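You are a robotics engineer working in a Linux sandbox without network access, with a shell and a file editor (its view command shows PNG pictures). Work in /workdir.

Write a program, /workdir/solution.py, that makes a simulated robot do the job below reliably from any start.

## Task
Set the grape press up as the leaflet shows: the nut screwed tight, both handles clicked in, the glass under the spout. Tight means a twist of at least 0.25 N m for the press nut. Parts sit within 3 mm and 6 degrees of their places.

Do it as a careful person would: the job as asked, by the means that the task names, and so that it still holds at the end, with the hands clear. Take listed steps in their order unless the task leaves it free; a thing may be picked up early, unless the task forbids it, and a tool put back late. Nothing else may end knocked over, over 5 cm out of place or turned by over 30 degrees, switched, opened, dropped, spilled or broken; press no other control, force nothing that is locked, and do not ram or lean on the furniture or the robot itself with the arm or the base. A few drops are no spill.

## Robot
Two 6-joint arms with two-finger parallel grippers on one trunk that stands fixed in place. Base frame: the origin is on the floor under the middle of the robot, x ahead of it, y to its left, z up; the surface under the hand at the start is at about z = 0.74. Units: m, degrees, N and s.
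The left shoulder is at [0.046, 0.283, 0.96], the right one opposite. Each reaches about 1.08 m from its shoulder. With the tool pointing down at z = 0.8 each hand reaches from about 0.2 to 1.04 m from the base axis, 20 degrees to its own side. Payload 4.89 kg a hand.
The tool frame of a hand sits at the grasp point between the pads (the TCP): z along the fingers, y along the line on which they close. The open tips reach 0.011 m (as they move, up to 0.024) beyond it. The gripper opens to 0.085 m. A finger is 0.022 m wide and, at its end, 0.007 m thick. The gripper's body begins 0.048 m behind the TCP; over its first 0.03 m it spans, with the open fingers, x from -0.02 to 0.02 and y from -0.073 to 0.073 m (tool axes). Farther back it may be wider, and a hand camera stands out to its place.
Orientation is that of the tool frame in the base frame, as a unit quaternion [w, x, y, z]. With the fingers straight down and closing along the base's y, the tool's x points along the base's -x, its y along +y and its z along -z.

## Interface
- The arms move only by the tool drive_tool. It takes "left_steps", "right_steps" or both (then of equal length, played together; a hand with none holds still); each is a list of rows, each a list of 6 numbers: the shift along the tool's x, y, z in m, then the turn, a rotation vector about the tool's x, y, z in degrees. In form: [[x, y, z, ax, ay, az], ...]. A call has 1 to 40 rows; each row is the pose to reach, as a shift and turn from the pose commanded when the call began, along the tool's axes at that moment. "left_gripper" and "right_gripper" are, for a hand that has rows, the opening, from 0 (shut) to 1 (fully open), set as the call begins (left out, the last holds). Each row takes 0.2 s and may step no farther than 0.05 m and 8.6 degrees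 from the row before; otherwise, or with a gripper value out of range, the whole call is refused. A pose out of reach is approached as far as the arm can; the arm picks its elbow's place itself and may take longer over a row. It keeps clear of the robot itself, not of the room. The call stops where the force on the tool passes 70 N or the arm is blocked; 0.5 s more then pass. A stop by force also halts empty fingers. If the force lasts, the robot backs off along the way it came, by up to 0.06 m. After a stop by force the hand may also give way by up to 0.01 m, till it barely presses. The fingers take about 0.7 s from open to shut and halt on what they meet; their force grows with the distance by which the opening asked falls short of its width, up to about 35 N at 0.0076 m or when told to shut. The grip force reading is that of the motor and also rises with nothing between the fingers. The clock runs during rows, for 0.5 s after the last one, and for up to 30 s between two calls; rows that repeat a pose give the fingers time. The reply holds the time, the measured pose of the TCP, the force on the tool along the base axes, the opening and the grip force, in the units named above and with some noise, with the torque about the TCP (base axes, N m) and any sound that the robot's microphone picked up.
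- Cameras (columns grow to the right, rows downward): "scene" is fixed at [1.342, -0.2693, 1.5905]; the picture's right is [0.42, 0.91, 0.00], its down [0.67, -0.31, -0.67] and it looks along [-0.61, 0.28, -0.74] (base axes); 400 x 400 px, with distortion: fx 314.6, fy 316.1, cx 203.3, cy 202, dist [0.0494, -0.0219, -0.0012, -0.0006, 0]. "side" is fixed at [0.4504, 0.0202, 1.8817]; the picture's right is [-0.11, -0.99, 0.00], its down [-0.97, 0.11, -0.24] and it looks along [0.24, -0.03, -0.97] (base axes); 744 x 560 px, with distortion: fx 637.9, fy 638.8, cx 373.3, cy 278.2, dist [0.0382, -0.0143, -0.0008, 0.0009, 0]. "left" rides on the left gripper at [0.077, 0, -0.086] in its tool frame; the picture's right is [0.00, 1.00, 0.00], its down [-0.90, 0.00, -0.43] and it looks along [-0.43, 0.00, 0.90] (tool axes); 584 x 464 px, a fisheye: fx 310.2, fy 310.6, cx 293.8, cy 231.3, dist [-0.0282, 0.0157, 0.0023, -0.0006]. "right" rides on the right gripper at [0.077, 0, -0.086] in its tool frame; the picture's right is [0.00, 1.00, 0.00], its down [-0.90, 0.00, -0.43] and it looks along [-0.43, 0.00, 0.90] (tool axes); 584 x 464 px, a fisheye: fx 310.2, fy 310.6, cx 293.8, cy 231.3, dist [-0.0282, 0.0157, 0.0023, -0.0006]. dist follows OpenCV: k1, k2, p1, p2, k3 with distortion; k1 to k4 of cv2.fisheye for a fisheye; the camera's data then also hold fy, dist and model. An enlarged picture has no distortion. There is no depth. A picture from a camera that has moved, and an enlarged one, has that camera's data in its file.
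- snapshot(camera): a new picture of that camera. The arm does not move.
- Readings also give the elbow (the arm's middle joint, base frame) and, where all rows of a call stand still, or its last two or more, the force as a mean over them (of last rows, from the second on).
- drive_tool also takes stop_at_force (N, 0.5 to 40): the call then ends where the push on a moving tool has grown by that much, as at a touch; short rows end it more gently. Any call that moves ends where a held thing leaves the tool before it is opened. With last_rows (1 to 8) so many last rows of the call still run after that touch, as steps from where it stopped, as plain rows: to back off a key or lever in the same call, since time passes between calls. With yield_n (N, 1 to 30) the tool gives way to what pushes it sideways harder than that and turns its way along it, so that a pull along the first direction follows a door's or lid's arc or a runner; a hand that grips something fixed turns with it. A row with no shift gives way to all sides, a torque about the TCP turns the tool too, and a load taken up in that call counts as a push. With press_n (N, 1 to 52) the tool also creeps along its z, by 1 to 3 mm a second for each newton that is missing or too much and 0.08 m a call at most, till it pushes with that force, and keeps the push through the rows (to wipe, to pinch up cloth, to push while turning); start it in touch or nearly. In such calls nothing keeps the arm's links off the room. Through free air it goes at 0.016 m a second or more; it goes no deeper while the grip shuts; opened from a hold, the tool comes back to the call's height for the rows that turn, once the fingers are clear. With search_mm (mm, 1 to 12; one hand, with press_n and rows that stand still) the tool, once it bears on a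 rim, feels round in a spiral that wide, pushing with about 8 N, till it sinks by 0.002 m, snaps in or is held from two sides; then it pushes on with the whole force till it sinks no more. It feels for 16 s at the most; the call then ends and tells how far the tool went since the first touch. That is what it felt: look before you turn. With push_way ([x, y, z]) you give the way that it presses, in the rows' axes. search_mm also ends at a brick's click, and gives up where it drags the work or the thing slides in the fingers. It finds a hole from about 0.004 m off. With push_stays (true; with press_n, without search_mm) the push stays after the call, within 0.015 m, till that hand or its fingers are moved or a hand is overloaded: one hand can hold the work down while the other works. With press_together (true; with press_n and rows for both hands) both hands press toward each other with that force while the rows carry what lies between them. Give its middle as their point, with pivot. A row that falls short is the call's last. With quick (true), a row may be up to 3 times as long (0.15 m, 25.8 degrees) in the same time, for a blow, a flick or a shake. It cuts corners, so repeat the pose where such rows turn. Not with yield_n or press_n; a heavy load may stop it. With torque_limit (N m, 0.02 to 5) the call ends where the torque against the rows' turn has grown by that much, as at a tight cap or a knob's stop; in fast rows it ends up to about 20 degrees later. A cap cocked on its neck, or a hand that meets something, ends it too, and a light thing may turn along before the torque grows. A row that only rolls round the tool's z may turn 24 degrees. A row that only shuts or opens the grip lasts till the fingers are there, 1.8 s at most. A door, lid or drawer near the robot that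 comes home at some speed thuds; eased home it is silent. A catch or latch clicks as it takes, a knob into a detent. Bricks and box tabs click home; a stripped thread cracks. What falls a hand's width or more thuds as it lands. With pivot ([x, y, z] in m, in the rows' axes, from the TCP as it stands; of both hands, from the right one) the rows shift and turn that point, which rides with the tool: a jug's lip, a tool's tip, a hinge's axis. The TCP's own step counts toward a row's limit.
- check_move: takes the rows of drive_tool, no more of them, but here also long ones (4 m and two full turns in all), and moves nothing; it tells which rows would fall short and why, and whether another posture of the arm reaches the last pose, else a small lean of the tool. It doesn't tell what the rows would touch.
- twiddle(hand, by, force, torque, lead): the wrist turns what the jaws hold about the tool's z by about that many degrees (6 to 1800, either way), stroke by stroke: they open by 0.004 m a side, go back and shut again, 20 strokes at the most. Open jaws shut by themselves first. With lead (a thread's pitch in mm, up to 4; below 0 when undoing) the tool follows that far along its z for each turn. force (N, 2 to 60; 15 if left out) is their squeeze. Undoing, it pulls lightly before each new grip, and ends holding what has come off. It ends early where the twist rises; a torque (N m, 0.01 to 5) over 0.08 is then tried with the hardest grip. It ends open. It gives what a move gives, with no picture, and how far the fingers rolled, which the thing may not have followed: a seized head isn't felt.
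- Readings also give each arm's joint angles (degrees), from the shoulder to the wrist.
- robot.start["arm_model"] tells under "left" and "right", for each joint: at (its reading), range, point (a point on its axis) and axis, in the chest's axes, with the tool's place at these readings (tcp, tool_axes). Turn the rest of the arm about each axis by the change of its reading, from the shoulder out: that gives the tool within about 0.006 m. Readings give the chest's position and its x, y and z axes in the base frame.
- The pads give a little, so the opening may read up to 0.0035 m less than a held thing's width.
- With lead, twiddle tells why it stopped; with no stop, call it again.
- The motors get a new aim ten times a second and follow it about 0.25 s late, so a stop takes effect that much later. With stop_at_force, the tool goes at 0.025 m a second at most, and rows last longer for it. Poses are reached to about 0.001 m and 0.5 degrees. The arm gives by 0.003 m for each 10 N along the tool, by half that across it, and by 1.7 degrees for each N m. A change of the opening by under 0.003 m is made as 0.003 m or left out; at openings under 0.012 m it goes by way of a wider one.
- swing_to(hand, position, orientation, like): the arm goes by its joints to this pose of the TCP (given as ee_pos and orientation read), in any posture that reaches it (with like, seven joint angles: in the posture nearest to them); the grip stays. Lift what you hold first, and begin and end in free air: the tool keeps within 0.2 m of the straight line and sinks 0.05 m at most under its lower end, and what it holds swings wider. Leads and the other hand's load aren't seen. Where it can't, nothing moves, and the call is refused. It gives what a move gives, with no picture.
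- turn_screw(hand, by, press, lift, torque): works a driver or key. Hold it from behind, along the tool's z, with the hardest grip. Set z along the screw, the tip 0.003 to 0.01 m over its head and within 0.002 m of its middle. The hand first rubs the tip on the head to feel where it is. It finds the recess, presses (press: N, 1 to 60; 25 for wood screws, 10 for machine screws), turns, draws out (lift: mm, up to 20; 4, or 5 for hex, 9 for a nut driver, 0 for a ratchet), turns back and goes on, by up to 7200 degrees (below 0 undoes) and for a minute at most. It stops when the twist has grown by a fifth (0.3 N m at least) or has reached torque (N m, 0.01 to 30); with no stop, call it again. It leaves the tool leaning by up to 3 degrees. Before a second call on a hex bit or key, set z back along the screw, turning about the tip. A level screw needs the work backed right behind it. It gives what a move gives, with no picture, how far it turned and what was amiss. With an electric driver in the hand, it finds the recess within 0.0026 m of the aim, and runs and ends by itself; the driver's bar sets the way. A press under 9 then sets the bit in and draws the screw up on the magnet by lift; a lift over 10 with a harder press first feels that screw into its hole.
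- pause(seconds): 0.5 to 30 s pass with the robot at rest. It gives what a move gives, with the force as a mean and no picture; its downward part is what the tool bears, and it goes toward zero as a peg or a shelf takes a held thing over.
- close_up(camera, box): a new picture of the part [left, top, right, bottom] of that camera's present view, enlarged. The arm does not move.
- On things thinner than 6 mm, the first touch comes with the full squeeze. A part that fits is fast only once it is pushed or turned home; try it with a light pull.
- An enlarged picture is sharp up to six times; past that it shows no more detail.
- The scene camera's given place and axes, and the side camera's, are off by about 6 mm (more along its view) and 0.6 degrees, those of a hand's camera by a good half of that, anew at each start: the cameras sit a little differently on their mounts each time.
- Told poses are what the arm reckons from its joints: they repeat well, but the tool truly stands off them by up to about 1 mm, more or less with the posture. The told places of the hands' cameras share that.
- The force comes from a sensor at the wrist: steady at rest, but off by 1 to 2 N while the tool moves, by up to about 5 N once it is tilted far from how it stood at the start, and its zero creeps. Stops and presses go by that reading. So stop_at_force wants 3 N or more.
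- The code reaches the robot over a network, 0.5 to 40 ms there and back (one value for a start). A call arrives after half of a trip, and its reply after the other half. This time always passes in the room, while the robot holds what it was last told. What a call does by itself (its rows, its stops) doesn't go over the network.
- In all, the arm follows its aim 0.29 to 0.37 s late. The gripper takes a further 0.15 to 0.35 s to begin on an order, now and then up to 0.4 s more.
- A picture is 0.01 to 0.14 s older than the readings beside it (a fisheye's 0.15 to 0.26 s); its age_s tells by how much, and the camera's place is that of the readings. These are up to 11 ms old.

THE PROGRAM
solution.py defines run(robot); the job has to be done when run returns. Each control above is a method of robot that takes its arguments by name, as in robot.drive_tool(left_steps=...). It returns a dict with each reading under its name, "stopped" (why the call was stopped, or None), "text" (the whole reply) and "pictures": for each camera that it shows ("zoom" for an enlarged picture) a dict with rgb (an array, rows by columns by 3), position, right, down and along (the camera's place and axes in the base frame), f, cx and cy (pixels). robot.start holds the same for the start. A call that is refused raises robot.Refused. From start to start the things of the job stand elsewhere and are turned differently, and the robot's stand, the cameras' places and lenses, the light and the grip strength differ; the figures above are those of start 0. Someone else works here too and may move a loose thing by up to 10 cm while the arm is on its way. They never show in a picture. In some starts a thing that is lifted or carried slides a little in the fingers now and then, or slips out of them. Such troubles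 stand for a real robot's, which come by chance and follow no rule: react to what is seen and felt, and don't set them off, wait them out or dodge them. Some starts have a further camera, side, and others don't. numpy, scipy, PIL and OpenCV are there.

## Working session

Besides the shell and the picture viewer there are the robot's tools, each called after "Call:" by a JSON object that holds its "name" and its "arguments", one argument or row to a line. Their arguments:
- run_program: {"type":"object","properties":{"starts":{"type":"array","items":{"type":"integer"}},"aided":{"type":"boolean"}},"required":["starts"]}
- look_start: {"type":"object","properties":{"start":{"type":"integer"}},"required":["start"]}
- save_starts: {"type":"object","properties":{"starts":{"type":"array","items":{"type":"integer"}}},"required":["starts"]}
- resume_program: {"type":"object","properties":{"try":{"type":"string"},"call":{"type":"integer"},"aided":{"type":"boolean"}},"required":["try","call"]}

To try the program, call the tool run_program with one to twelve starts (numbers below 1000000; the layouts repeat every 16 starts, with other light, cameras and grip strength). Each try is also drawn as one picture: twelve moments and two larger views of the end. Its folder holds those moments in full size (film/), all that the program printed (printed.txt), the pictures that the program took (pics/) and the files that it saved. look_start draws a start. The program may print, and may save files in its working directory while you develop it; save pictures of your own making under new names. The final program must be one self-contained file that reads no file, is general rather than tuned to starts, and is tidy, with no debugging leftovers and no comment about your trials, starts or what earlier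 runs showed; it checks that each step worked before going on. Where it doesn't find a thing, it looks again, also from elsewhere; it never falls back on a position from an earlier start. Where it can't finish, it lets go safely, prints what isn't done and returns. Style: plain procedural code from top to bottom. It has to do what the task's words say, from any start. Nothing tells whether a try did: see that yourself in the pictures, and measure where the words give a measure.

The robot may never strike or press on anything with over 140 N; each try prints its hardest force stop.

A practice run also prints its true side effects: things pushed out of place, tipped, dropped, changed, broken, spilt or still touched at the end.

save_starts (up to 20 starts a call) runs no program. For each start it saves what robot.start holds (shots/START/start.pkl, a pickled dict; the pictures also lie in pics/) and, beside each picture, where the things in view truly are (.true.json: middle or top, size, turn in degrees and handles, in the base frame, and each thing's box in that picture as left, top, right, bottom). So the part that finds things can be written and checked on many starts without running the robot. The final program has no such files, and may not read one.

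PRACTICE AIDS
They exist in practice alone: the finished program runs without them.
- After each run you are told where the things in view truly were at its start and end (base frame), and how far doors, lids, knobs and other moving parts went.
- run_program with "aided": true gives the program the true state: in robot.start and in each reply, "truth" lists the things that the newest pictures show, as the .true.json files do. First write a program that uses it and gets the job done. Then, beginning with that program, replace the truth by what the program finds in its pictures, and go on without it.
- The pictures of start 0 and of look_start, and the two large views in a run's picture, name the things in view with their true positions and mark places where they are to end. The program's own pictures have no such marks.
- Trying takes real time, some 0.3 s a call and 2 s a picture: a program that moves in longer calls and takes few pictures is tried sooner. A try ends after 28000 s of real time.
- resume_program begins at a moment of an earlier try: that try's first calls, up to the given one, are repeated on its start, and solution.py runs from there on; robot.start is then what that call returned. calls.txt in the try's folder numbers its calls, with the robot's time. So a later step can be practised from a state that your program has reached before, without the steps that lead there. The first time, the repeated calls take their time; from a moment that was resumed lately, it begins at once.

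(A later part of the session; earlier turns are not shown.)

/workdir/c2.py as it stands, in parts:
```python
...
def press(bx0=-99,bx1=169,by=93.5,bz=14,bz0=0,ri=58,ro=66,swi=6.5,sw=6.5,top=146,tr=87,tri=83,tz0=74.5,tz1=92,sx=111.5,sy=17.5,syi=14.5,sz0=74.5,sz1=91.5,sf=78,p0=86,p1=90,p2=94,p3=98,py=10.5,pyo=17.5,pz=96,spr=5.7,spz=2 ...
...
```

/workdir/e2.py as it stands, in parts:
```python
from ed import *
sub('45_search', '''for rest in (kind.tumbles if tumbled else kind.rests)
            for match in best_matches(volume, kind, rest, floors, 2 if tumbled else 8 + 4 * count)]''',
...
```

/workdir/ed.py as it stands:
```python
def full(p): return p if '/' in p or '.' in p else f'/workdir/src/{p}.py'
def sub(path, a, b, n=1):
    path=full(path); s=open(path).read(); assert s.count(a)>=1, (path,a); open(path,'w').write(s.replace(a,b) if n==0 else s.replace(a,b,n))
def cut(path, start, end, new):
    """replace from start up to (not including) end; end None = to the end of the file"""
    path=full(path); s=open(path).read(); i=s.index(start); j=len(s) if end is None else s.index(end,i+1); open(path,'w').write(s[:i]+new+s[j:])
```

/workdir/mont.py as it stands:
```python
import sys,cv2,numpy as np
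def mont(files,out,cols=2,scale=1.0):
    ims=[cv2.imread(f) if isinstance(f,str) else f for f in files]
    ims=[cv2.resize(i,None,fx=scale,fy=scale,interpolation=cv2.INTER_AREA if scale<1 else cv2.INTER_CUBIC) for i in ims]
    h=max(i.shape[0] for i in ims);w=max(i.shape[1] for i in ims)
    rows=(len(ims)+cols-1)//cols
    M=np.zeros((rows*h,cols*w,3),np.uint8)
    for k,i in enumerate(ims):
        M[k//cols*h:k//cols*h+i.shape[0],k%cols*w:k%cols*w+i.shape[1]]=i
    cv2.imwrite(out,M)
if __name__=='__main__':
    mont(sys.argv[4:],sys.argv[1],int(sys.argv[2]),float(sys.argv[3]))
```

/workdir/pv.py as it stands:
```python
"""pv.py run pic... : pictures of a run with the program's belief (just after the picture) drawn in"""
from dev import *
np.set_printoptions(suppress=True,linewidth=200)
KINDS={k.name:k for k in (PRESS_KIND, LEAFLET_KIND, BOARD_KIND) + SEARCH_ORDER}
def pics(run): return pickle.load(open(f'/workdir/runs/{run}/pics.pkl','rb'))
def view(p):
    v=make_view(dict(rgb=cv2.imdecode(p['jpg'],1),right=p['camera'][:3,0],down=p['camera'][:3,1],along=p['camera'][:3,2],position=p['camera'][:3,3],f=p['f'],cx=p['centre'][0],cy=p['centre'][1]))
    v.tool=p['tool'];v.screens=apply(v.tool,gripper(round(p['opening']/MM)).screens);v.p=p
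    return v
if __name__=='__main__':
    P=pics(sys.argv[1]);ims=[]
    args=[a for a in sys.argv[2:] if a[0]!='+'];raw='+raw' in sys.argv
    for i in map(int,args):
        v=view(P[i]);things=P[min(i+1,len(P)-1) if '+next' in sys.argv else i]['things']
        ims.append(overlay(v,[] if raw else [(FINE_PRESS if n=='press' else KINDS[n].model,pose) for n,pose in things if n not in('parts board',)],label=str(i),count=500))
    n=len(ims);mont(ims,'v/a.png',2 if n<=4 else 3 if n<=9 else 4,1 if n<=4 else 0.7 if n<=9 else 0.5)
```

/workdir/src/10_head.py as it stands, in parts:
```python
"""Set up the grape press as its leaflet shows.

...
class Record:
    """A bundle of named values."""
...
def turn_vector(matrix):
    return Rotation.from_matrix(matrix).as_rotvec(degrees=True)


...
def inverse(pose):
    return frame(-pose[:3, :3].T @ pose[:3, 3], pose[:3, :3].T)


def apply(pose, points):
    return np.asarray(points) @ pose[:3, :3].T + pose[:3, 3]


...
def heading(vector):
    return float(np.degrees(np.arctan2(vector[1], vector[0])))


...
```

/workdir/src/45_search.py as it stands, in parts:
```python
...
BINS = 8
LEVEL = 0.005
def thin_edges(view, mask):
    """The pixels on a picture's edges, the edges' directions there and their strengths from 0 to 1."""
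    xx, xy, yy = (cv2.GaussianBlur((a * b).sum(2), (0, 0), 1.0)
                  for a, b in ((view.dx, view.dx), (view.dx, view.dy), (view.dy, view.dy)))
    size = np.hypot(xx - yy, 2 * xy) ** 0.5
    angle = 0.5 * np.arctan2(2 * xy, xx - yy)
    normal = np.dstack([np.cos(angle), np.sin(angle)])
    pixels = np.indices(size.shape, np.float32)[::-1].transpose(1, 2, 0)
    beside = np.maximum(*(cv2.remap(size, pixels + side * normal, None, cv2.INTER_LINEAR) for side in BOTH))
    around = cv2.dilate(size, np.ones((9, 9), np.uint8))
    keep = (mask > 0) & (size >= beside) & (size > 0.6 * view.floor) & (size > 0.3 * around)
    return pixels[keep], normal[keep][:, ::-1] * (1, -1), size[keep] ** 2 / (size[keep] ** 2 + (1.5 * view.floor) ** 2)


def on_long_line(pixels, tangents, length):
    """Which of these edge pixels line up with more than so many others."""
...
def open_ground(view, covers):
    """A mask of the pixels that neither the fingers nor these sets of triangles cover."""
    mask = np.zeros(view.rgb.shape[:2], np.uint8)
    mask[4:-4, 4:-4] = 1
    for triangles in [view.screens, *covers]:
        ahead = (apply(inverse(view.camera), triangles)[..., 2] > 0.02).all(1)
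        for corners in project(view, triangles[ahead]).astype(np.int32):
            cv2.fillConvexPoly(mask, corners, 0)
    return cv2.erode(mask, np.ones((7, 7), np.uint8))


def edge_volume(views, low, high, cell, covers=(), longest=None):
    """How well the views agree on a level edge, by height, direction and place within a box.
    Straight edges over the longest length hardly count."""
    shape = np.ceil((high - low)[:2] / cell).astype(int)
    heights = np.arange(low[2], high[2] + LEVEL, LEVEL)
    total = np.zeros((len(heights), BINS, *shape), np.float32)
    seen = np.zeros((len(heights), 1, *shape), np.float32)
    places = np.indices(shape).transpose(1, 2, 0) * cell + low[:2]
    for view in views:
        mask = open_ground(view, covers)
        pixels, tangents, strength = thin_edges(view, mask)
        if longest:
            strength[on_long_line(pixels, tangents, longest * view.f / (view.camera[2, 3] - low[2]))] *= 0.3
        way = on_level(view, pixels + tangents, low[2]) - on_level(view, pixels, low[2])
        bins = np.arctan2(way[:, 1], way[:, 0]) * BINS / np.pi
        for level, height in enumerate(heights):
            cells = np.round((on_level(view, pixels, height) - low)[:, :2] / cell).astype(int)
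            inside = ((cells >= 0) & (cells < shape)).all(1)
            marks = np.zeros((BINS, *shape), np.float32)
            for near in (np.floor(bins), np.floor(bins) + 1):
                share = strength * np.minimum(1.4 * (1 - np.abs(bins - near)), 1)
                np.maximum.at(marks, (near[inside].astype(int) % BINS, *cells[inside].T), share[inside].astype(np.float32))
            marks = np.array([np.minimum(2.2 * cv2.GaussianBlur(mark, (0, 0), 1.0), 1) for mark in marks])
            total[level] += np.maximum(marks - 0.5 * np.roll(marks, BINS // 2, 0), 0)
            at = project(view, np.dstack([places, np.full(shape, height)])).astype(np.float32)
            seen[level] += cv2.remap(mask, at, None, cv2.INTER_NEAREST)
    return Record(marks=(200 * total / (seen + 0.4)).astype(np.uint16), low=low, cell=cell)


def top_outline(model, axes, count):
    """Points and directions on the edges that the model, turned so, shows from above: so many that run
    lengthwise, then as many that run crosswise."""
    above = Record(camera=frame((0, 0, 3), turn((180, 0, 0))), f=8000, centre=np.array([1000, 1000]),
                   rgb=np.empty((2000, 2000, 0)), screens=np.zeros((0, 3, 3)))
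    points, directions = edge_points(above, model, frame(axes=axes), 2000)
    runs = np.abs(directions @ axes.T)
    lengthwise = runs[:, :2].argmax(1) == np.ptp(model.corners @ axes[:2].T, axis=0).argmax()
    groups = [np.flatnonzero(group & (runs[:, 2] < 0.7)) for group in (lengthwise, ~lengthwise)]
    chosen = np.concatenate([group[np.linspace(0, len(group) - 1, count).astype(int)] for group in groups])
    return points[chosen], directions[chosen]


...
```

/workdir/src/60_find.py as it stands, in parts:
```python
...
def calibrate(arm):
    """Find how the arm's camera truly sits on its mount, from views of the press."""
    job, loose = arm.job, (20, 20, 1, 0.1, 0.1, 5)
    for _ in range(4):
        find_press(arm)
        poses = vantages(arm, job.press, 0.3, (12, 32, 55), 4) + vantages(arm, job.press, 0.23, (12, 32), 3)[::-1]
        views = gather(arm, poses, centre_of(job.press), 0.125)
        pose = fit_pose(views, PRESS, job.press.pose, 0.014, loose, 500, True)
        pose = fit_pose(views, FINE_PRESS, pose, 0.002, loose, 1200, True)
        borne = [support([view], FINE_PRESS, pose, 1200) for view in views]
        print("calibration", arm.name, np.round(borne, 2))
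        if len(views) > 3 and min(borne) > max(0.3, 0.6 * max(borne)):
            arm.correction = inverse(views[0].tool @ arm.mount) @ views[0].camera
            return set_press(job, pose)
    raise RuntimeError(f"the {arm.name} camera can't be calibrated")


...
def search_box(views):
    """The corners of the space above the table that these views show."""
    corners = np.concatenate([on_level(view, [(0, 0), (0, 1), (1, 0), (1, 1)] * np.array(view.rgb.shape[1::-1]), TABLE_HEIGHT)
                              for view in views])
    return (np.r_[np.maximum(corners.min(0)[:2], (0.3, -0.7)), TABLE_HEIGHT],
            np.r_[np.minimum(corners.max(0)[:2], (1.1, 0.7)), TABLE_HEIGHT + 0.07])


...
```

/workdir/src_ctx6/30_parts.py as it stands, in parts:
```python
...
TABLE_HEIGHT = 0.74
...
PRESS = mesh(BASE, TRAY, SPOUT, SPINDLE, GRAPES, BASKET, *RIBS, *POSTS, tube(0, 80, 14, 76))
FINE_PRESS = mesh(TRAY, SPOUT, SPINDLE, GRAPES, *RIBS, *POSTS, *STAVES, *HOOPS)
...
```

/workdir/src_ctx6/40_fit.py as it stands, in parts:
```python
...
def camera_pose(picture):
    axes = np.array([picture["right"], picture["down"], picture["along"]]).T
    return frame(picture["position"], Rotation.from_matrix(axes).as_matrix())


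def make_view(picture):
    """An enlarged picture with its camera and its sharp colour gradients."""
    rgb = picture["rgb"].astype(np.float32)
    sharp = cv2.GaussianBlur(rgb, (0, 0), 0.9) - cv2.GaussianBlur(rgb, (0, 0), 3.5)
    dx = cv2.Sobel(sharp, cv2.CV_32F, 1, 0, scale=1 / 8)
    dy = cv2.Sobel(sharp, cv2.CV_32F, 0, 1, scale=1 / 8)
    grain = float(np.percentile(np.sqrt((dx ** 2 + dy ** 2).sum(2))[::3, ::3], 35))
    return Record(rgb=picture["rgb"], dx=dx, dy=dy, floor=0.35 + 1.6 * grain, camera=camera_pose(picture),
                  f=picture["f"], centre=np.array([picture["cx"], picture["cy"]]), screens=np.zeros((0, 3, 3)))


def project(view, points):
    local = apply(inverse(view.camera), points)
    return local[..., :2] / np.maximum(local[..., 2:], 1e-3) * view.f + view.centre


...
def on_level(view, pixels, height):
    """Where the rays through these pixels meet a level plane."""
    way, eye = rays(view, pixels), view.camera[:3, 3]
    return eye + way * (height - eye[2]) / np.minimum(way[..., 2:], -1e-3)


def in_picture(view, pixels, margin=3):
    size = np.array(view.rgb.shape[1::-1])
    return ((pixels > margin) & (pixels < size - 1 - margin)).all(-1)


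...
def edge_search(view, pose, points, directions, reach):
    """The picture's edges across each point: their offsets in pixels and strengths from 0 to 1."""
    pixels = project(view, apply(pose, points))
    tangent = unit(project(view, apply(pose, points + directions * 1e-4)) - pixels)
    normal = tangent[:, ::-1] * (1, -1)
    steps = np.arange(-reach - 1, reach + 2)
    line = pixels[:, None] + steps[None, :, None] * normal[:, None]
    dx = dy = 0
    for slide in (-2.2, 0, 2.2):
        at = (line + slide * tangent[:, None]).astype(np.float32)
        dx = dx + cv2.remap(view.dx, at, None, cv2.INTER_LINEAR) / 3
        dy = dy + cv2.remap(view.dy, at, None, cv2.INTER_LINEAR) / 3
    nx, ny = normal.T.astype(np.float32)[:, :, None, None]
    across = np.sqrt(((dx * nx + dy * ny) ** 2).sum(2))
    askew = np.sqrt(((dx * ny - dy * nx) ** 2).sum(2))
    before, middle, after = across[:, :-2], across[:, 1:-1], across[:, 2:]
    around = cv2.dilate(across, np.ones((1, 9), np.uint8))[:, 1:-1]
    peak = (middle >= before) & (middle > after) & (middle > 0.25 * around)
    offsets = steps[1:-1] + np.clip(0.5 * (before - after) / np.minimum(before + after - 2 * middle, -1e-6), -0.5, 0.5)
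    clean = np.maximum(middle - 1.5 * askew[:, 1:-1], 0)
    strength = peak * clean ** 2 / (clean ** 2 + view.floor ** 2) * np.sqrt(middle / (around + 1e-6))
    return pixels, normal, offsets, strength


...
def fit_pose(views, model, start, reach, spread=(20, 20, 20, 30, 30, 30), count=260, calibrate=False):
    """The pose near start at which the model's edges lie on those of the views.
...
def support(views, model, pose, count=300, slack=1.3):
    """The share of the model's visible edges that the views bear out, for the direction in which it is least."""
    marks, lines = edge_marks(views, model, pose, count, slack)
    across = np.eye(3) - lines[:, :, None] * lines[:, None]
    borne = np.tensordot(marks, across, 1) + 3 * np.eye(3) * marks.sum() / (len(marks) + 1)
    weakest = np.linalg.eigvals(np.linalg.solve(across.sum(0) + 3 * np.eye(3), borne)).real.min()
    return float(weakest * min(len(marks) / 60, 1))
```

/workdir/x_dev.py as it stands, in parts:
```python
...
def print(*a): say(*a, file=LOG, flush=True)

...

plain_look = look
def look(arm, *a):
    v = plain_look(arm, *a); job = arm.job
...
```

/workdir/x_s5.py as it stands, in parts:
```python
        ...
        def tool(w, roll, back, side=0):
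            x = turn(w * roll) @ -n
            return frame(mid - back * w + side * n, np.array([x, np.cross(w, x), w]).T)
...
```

View /workdir/v/a.png

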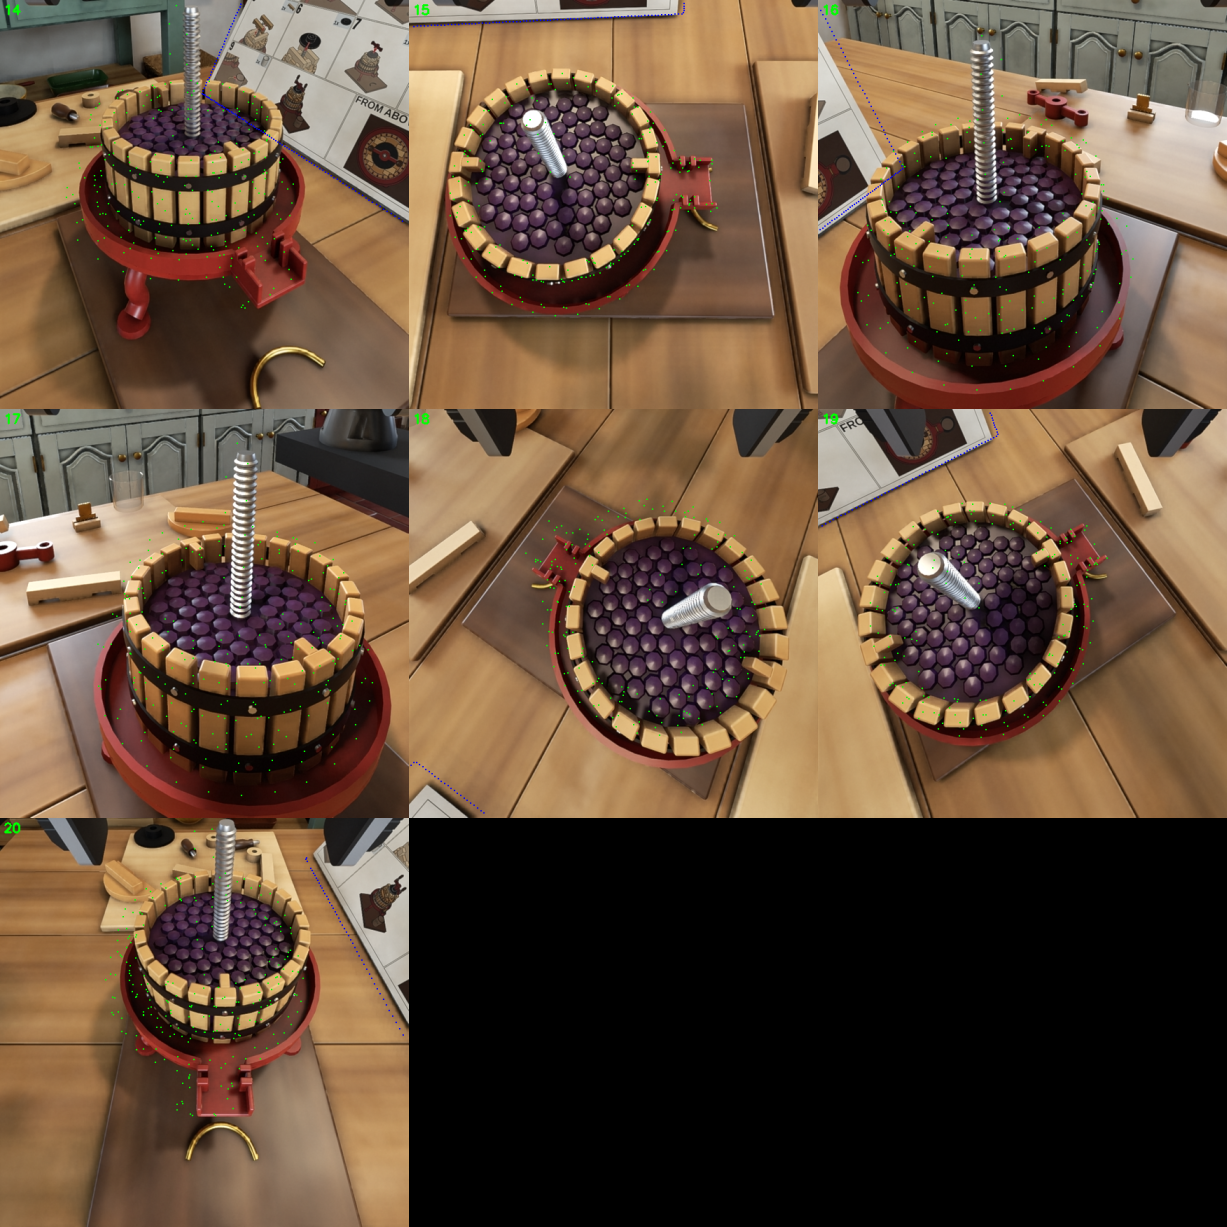

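```bash
cd /workdir && cat dev.py | head -40; cat > d14.py <<'E'
from pv import *
import time
P=pics(sys.argv[1]);a,b=int(sys.argv[2]),int(sys.argv[3])
def fresh(): return [view(p) for p in P[a:b]]
start=[pose for n,pose in P[a]['things'] if n=='press'][0]
T=[t for t in P[a]['truth'] if t['name']=='grape press'][0];print(T['centre'],T['yaw'],apply(start,(0.035,0,0)))
loose=(20,20,1,0.1,0.1,5)
def rep(views,pose,l):
    c=inverse(views[0].tool@P[a]['mount'])@views[0].camera
    print(l,np.round([support([v],FINE_PRESS,pose,1200) for v in views],2),(c[:3,3]*1000).round(1),turn_vector(c[:3,:3]).round(2),(apply(pose,(0.035,0,0))*1000).round(1),round(heading(pose[:3,0]),1))
views=fresh()
pose=fit_pose(views,PRESS,start,0.014,loose,500,True);rep(views,pose,'coarse')
pose=fit_pose(views,FINE_PRESS,pose,0.002,loose,1200,True);rep(views,pose,'fine')
for i in range(3):
    pose=fit_pose(views,PRESS,pose,0.008,loose,500,True);rep(views,pose,'coarse')
    pose=fit_pose(views,FINE_PRESS,pose,0.002,loose,1200,True);rep(views,pose,'fine')
E
python d14.py 023_start47 14 21; python d14.py 023_start47 22 29
```

```text
import glob,pickle,sys,time
for f in sorted(glob.glob('/workdir/src/*.py')): exec(compile(open(f).read(),f,'exec'))
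from mont import mont
def overlay(view,items,flip=True,label='',count=900,scale=1):
    im=cv2.cvtColor(np.clip(view.rgb,0,255).astype(np.uint8),cv2.COLOR_RGB2BGR)
    if scale!=1: im=cv2.resize(im,None,fx=scale,fy=scale,interpolation=cv2.INTER_CUBIC if scale>1 else cv2.INTER_AREA)
    cols=[(0,255,0),(255,0,0),(255,0,255),(255,255,0),(0,0,255),(0,255,255)]
    for k,(m,pose) in enumerate(items):
        try: pts,d=edge_points(view,m,pose,count)
        except Exception as e: continue
        for u in (project(view,apply(pose,pts))+0.5)*scale-0.5:
            x,y=int(round(u[0])),int(round(u[1])); im[y:y+1,x:x+1]=cols[k%6]
            if scale>=1: im[y:y+2,x:x+2]=cols[k%6]
    if flip: im=im[::-1,::-1].copy()
    cv2.putText(im,label,(5,20),0,0.6,(0,255,0),2)
    return im
def show(pose): return '%s yaw %.2f tilt %.2f'%(np.round(pose[:3,3]*1000,1),heading(pose[:3,0]),angle_between(pose[:3,2],UP))
[0.63, -0.05, 0.853] -90.0 [ 0.6226993  -0.05637457  0.7408616 ]
coarse [0.51 0.4  0.22 0.21 0.32 0.29 0.49] [5.9 1.6 1.3] [-0.6  -0.08 -0.15] [629.5 -50.8 740.4] -89.9
fine [0.62 0.59 0.35 0.42 0.64 0.61 0.71] [5.  2.6 6.9] [-0.13  0.15 -0.11] [629.7 -49.5 740.5] -90.0
coarse [0.6  0.63 0.59 0.58 0.62 0.6  0.72] [4.6 2.6 8. ] [-0.04  0.26 -0.19] [629.8 -49.  739.6] -89.9
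fine [0.6  0.65 0.57 0.58 0.61 0.63 0.71] [4.4 2.  8.1] [-0.14  0.3  -0.22] [629.9 -49.1 739.7] -89.9
coarse [0.61 0.62 0.59 0.58 0.63 0.59 0.72] [4.6 2.5 8. ] [-0.04  0.26 -0.2 ] [629.9 -48.9 739.6] -89.9
fine [0.6  0.65 0.58 0.58 0.61 0.62 0.71] [4.4 2.  8. ] [-0.14  0.3  -0.22] [629.9 -49.1 739.7] -89.9
coarse [0.61 0.62 0.58 0.58 0.63 0.58 0.73] [4.6 2.6 8. ] [-0.03  0.26 -0.19] [629.9 -48.9 739.6] -89.9
fine [0.6  0.66 0.58 0.58 0.61 0.62 0.71] [4.4 2.  8. ] [-0.14  0.3  -0.22] [629.9 -49.1 739.7] -89.9
[0.63, -0.05, 0.853] -90.0 [ 0.62315331 -0.05635033  0.74108447]
coarse [0.5  0.38 0.23 0.22 0.31 0.3  0.51] [6.2 1.6 1.3] [-0.6  -0.14 -0.13] [629.5 -50.8 740.6] -89.9
fine [0.63 0.64 0.29 0.41 0.66 0.66 0.72] [5.  2.7 6.9] [-0.17  0.12 -0.07] [629.7 -49.4 740.9] -90.1
coarse [0.58 0.64 0.58 0.62 0.64 0.62 0.71] [4.8 2.6 8. ] [-0.06  0.2  -0.09] [629.8 -49.  739.8] -90.0
fine [0.59 0.64 0.59 0.62 0.61 0.59 0.72] [4.6 2.3 8.2] [-0.1   0.24 -0.11] [629.8 -49.2 739.8] -90.0
coarse [0.57 0.66 0.58 0.62 0.64 0.6  0.71] [4.8 2.6 8. ] [-0.06  0.19 -0.09] [629.8 -49.  739.7] -90.1
fine [0.6  0.65 0.59 0.62 0.61 0.59 0.72] [4.6 2.3 8.2] [-0.1   0.24 -0.11] [629.8 -49.2 739.8] -90.0
coarse [0.57 0.66 0.58 0.62 0.64 0.6  0.71] [4.8 2.6 8. ] [-0.06  0.19 -0.09] [629.8 -49.  739.7] -90.1
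fine [0.6  0.65 0.59 0.62 0.61 0.59 0.72] [4.6 2.3 8.2] [-0.1   0.24 -0.11] [629.8 -49.2 739.8] -90.0
```

```bash
cd /workdir && rm -rf src_ctx7 && cp -r src src_ctx7 && cat ed.py off.py d13.py && cat > e1.py <<'E'
from ed import *
sub('45_search','''    chosen = np.concatenate([group[np.linspace(0, len(group) - 1, count).astype(int)] for group in groups])
''','''    groups = [group if len(group) else np.arange(len(points)) for group in groups]
    chosen = np.concatenate([group[np.linspace(0, len(group) - 1, count).astype(int)] for group in groups])
''')
cut('45_search','def edge_volume','def top_outline','''def level_edges(view, mask, floor, longest):
    """A view's edge pixels with their strengths and the bins of their directions, taken as level.
    Straight edges over the longest length hardly count."""
    pixels, tangents, strength = thin_edges(view, mask)
    if longest:
        strength[on_long_line(pixels, tangents, longest * view.f / (view.camera[2, 3] - floor))] *= 0.3
    way = on_level(view, pixels + tangents, floor) - on_level(view, pixels, floor)
    return pixels, strength, np.arctan2(way[:, 1], way[:, 0]) * BINS / np.pi


def edge_volume(views, low, high, cell, covers=(), longest=None):
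    """How well the views agree on a level edge, by height, direction and place within a box."""
    shape = np.ceil((high - low)[:2] / cell).astype(int)
    heights = np.arange(low[2], high[2] + LEVEL, LEVEL)
    places = np.indices(shape).transpose(1, 2, 0) * cell + low[:2]
    masks = [open_ground(view, covers) for view in views]
    edges = [level_edges(view, mask, low[2], longest) for view, mask in zip(views, masks)]
    volume = Record(marks=np.zeros((len(heights), BINS, *shape), np.uint16), low=low, cell=cell)
    for level, height in enumerate(heights):
        total, seen = np.zeros((BINS, *shape), np.float32), np.zeros(shape, np.float32)
        for view, mask, (pixels, strength, bins) in zip(views, masks, edges):
            cells = np.round((on_level(view, pixels, height) - low)[:, :2] / cell).astype(int)
            inside = ((cells >= 0) & (cells < shape)).all(1)
            marks = np.zeros((BINS, *shape), np.float32)
            for near in (np.floor(bins), np.floor(bins) + 1):
                share = strength * np.minimum(1.4 * (1 - np.abs(bins - near)), 1)
                np.maximum.at(marks, (near[inside].astype(int) % BINS, *cells[inside].T), share[inside].astype(np.float32))
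            marks = np.array([np.minimum(2.2 * cv2.GaussianBlur(mark, (0, 0), 1.0), 1) for mark in marks])
            total += np.maximum(marks - 0.5 * np.roll(marks, BINS // 2, 0), 0)
            at = project(view, np.dstack([places, np.full(shape, height)])).astype(np.float32)
            seen += cv2.remap(mask, at, None, cv2.INTER_NEAREST)
        volume.marks[level] = 200 * total / (seen + 0.4)
    return volume


''')
sub('40_fit','''    dx = cv2.Sobel(sharp, cv2.CV_32F, 1, 0, scale=1 / 8)
    dy = cv2.Sobel(sharp, cv2.CV_32F, 0, 1, scale=1 / 8)
    grain = float(np.percentile(np.sqrt((dx ** 2 + dy ** 2).sum(2))[::3, ::3], 35))
    return Record(rgb=picture["rgb"], dx=dx, dy=dy, floor=0.35 + 1.6 * grain, camera=camera_pose(picture),
                  f=picture["f"], centre=np.array([picture["cx"], picture["cy"]]), screens=np.zeros((0, 3, 3)))
''','''    dx, dy = cv2.Sobel(sharp, cv2.CV_32F, 1, 0, scale=16), cv2.Sobel(sharp, cv2.CV_32F, 0, 1, scale=16)
    grain = float(np.percentile(np.sqrt((dx ** 2 + dy ** 2).sum(2))[::3, ::3], 35))
    return Record(size=np.array(rgb.shape[1::-1]), dx=dx.round().astype(np.int16), dy=dy.round().astype(np.int16),
                  floor=45 + 1.6 * grain, camera=camera_pose(picture), f=picture["f"],
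                  centre=np.array([picture["cx"], picture["cy"]]), screens=np.zeros((0, 3, 3)))
''')
sub('40_fit','''    size = np.array(view.rgb.shape[1::-1])
    return ((pixels > margin) & (pixels < size - 1 - margin)).all(-1)''','''    return ((pixels > margin) & (pixels < view.size - 1 - margin)).all(-1)''')
sub('40_fit','''        dx = dx + cv2.remap(view.dx, at, None, cv2.INTER_LINEAR) / 3
        dy = dy + cv2.remap(view.dy, at, None, cv2.INTER_LINEAR) / 3''','''        dx = dx + cv2.remap(view.dx, at, None, cv2.INTER_LINEAR) / np.float32(3)
        dy = dy + cv2.remap(view.dy, at, None, cv2.INTER_LINEAR) / np.float32(3)''')
sub('45_search','''    xx, xy, yy = (cv2.GaussianBlur((a * b).sum(2), (0, 0), 1.0)
                  for a, b in ((view.dx, view.dx), (view.dx, view.dy), (view.dy, view.dy)))''','''    dx, dy = view.dx.astype(np.float32), view.dy.astype(np.float32)
    xx, xy, yy = (cv2.GaussianBlur((a * b).sum(2), (0, 0), 1.0) for a, b in ((dx, dx), (dx, dy), (dy, dy)))''')
sub('45_search','mask = np.zeros(view.rgb.shape[:2], np.uint8)','mask = np.zeros(view.size[::-1], np.uint8)')
sub('45_search','rgb=np.empty((2000, 2000, 0)), screens','size=np.array([2000, 2000]), screens')
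sub('60_find','''on_level(view, [(0, 0), (0, 1), (1, 0), (1, 1)] * np.array(view.rgb.shape[1::-1]), TABLE_HEIGHT)
                              for view in views])''','''on_level(view, [(0, 0), (0, 1), (1, 0), (1, 1)] * view.size, TABLE_HEIGHT) for view in views])''')
sub('60_find','''        pose = fit_pose(views, PRESS, job.press.pose, 0.014, loose, 500, True)
        pose = fit_pose(views, FINE_PRESS, pose, 0.002, loose, 1200, True)
''','''        pose = job.press.pose
        for reach in (0.014, 0.008, 0.004):
            pose = fit_pose(views, PRESS, pose, reach, loose, 500, True)
            pose = fit_pose(views, FINE_PRESS, pose, 0.002, loose, 1200, True)
''')
E
python e1.py; grep -n "\.rgb" src/* x_dev.py x_s*.py dev.py pv.py off.py
```

```text
def full(p): return p if '/' in p or '.' in p else f'/workdir/src/{p}.py'
def sub(path, a, b, n=1):
    path=full(path); s=open(path).read(); assert s.count(a)>=1, (path,a); open(path,'w').write(s.replace(a,b) if n==0 else s.replace(a,b,n))
def cut(path, start, end, new):
    """replace from start up to (not including) end; end None = to the end of the file"""
    path=full(path); s=open(path).read(); i=s.index(start); j=len(s) if end is None else s.index(end,i+1); open(path,'w').write(s[:i]+new+s[j:])
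import sys,pickle,time,glob
for f in sorted(glob.glob('/workdir/src/*.py')): exec(compile(open(f).read(),f,'exec'))
exec(open('/workdir/x_dev.py').read().replace("open('log.txt', 'w')","sys.stdout"))
def state(run,label): return thaw(Record(start=None),pickle.load(open(f'/workdir/runs/{run}/states.pkl','rb'))[label])
import resource,time
from off import *
import pv
def mem(l): print('MEM',l,resource.getrusage(0).ru_maxrss//1024,round(time.process_time(),1))
mem('import')
run_=sys.argv[1];job=state(run_,'bearings');P=pv.pics(run_)[:60];mem('pics')
def V(p):
    v=make_view(dict(rgb=cv2.imdecode(p['jpg'],1),right=p['camera'][:3,0],down=p['camera'][:3,1],along=p['camera'][:3,2],position=p['camera'][:3,3],f=p['f'],cx=p['centre'][0],cy=p['centre'][1]))
    a=job.arms[p['hand']=='right'];v.camera=p['tool']@a.mount@a.correction
    v.screens=apply(p['tool'],gripper(round(p['opening']/MM)).screens);return v
views=[V(p) for p in P[1:13]];mem('views')
for t in job.parts+job.fixtures+job.boards: t.pose=None
find_leaflet(job,views);mem('leaflet')
find_parts(job, views, SEARCH_ORDER[:5]);mem('parts')
find_boards(job, views);mem('boards')
find_parts(job, views);mem('parts')
x_dev.py:30:    DEV.pics.append(dict(call=DEV.calls, jpg=cv2.imencode('.png', v.rgb)[1], camera=v.camera, f=v.f, centre=v.centre, tool=v.tool, hand=arm.name, mount=arm.mount,
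dev.py:5:    im=cv2.cvtColor(np.clip(view.rgb,0,255).astype(np.uint8),cv2.COLOR_RGB2BGR)
```

```bash
cd /workdir && cat > e2.py <<'E'
from ed import *
sub('x_dev.py','plain_look = look\n','''plain_view = make_view
def make_view(picture):
    v = plain_view(picture); v.rgb = picture['rgb']; return v

plain_look = look
''')
sub('x_dev.py',"jpg=cv2.imencode('.png', v.rgb)[1]","jpg=cv2.imencode('.jpg', vars(v).pop('rgb'), [cv2.IMWRITE_JPEG_QUALITY, 98, cv2.IMWRITE_JPEG_SAMPLING_FACTOR, cv2.IMWRITE_JPEG_SAMPLING_FACTOR_444])[1]")
sub('dev.py','from mont import mont\n','''from mont import mont
plain_view = make_view
def make_view(picture):
    v = plain_view(picture); v.rgb = picture['rgb']; return v
''')
E
python e2.py; python d13.py 023_start35 | cut -c1-120; grep found runs/023_start35/log.txt | head -24 | cut -c1-120; du -sh runs; df -h /workdir | tail -1
```

```text
MEM import 86 1.0
MEM pics 151 1.0
MEM views 205 1.3
found leaflet [819.8 296.9 740.2] yaw -1.0 tilt 0.2 0.75
MEM leaflet 328 3.8
found half round board [472.1 -82.4 739.5] yaw 87.4 tilt 0.8 0.89
found half round board [481.9 334.3 751.3] yaw -18.3 tilt 0.3 0.74
found thrust plate [517.8 471.  751.4] yaw 0.2 tilt 0.2 0.74
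found nut [ 760.3 -140.3  751.6] yaw 65.2 tilt 0.6 0.66
found stand [650.8 461.7 751.9] yaw 0.0 tilt 0.0 0.85
found stand [720.6 411.8 752. ] yaw 0.7 tilt 0.0 0.76
found grate's holder [ 630.4 -252.7  750.7] yaw 90.2 tilt 0.0 0.67
MEM parts 392 21.9
found board [ 630.7 -182.6  740. ] yaw 180.0 tilt 0.3 0.79
found board [630.9 381.6 740. ] yaw -180.0 tilt 0.0 0.62
MEM boards 392 24.7
found notched block [621.  341.8 760.7] yaw 72.7 tilt 0.7 0.79
found notched block [587.1 -93.3 760.6] yaw 14.1 tilt 1.3 0.76
found notched block [765.7 328.7 761. ] yaw 59.6 tilt 0.1 0.73
found notched block [ 726.4 -269.8  760.3] yaw 157.2 tilt 1.4 0.7
found handle [688.6 314.6 760.9] yaw -170.5 tilt 91.2 0.67
found handle [698.8 392.1 760.8] yaw 177.2 tilt 89.1 0.65
found glass [ 532.3 -308.4  751.7] yaw 2.4 tilt 0.3 0.65
MEM parts 392 36.2
found press [628.4 138.4 740.7] yaw -89.8 tilt 0.1 0.53
found leaflet [819.4 302.3 738.3] yaw -0.5 tilt 0.2 0.62
found press [628.7 137.8 740.7] yaw -89.8 tilt 0.0 0.56
found press [636.3 132.1 739.5] yaw -91.2 tilt 0.1 0.51
found leaflet [819.8 296.9 740.2] yaw -1.0 tilt 0.2 0.75
found half round board [472.1 -82.4 739.5] yaw 87.4 tilt 0.8 0.89
found half round board [481.9 334.3 751.3] yaw -18.3 tilt 0.3 0.74
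found thrust plate [517.8 471.  751.4] yaw 0.3 tilt 0.2 0.74
found nut [ 760.3 -140.3  751.6] yaw 65.2 tilt 0.5 0.66
found stand [650.8 461.7 751.9] yaw 0.0 tilt 0.0 0.85
found stand [720.6 411.8 752. ] yaw 0.7 tilt 0.0 0.76
found grate's holder [ 630.4 -252.7  750.7] yaw 90.2 tilt 0.0 0.67
found board [ 630.7 -182.6  740. ] yaw 180.0 tilt 0.3 0.79
found board [630.9 381.6 740. ] yaw -180.0 tilt 0.0 0.62
found notched block [621.  341.8 760.7] yaw 72.7 tilt 0.7 0.79
found notched block [587.1 -93.3 760.6] yaw 14.1 tilt 1.3 0.76
found notched block [765.7 328.7 761. ] yaw 59.6 tilt 0.1 0.73
found notched block [ 726.4 -269.8  760.3] yaw 157.2 tilt 1.4 0.7
found handle [688.6 314.6 760.9] yaw 176.7 tilt 91.3 0.67
found handle [698.8 392.1 760.8] yaw -176.5 tilt 89.2 0.64
found glass [ 532.3 -308.5  751.6] yaw 14.0 tilt 0.2 0.65
5.9G	runs
/dev/vda        252G  7.5G   74G  10% /
```

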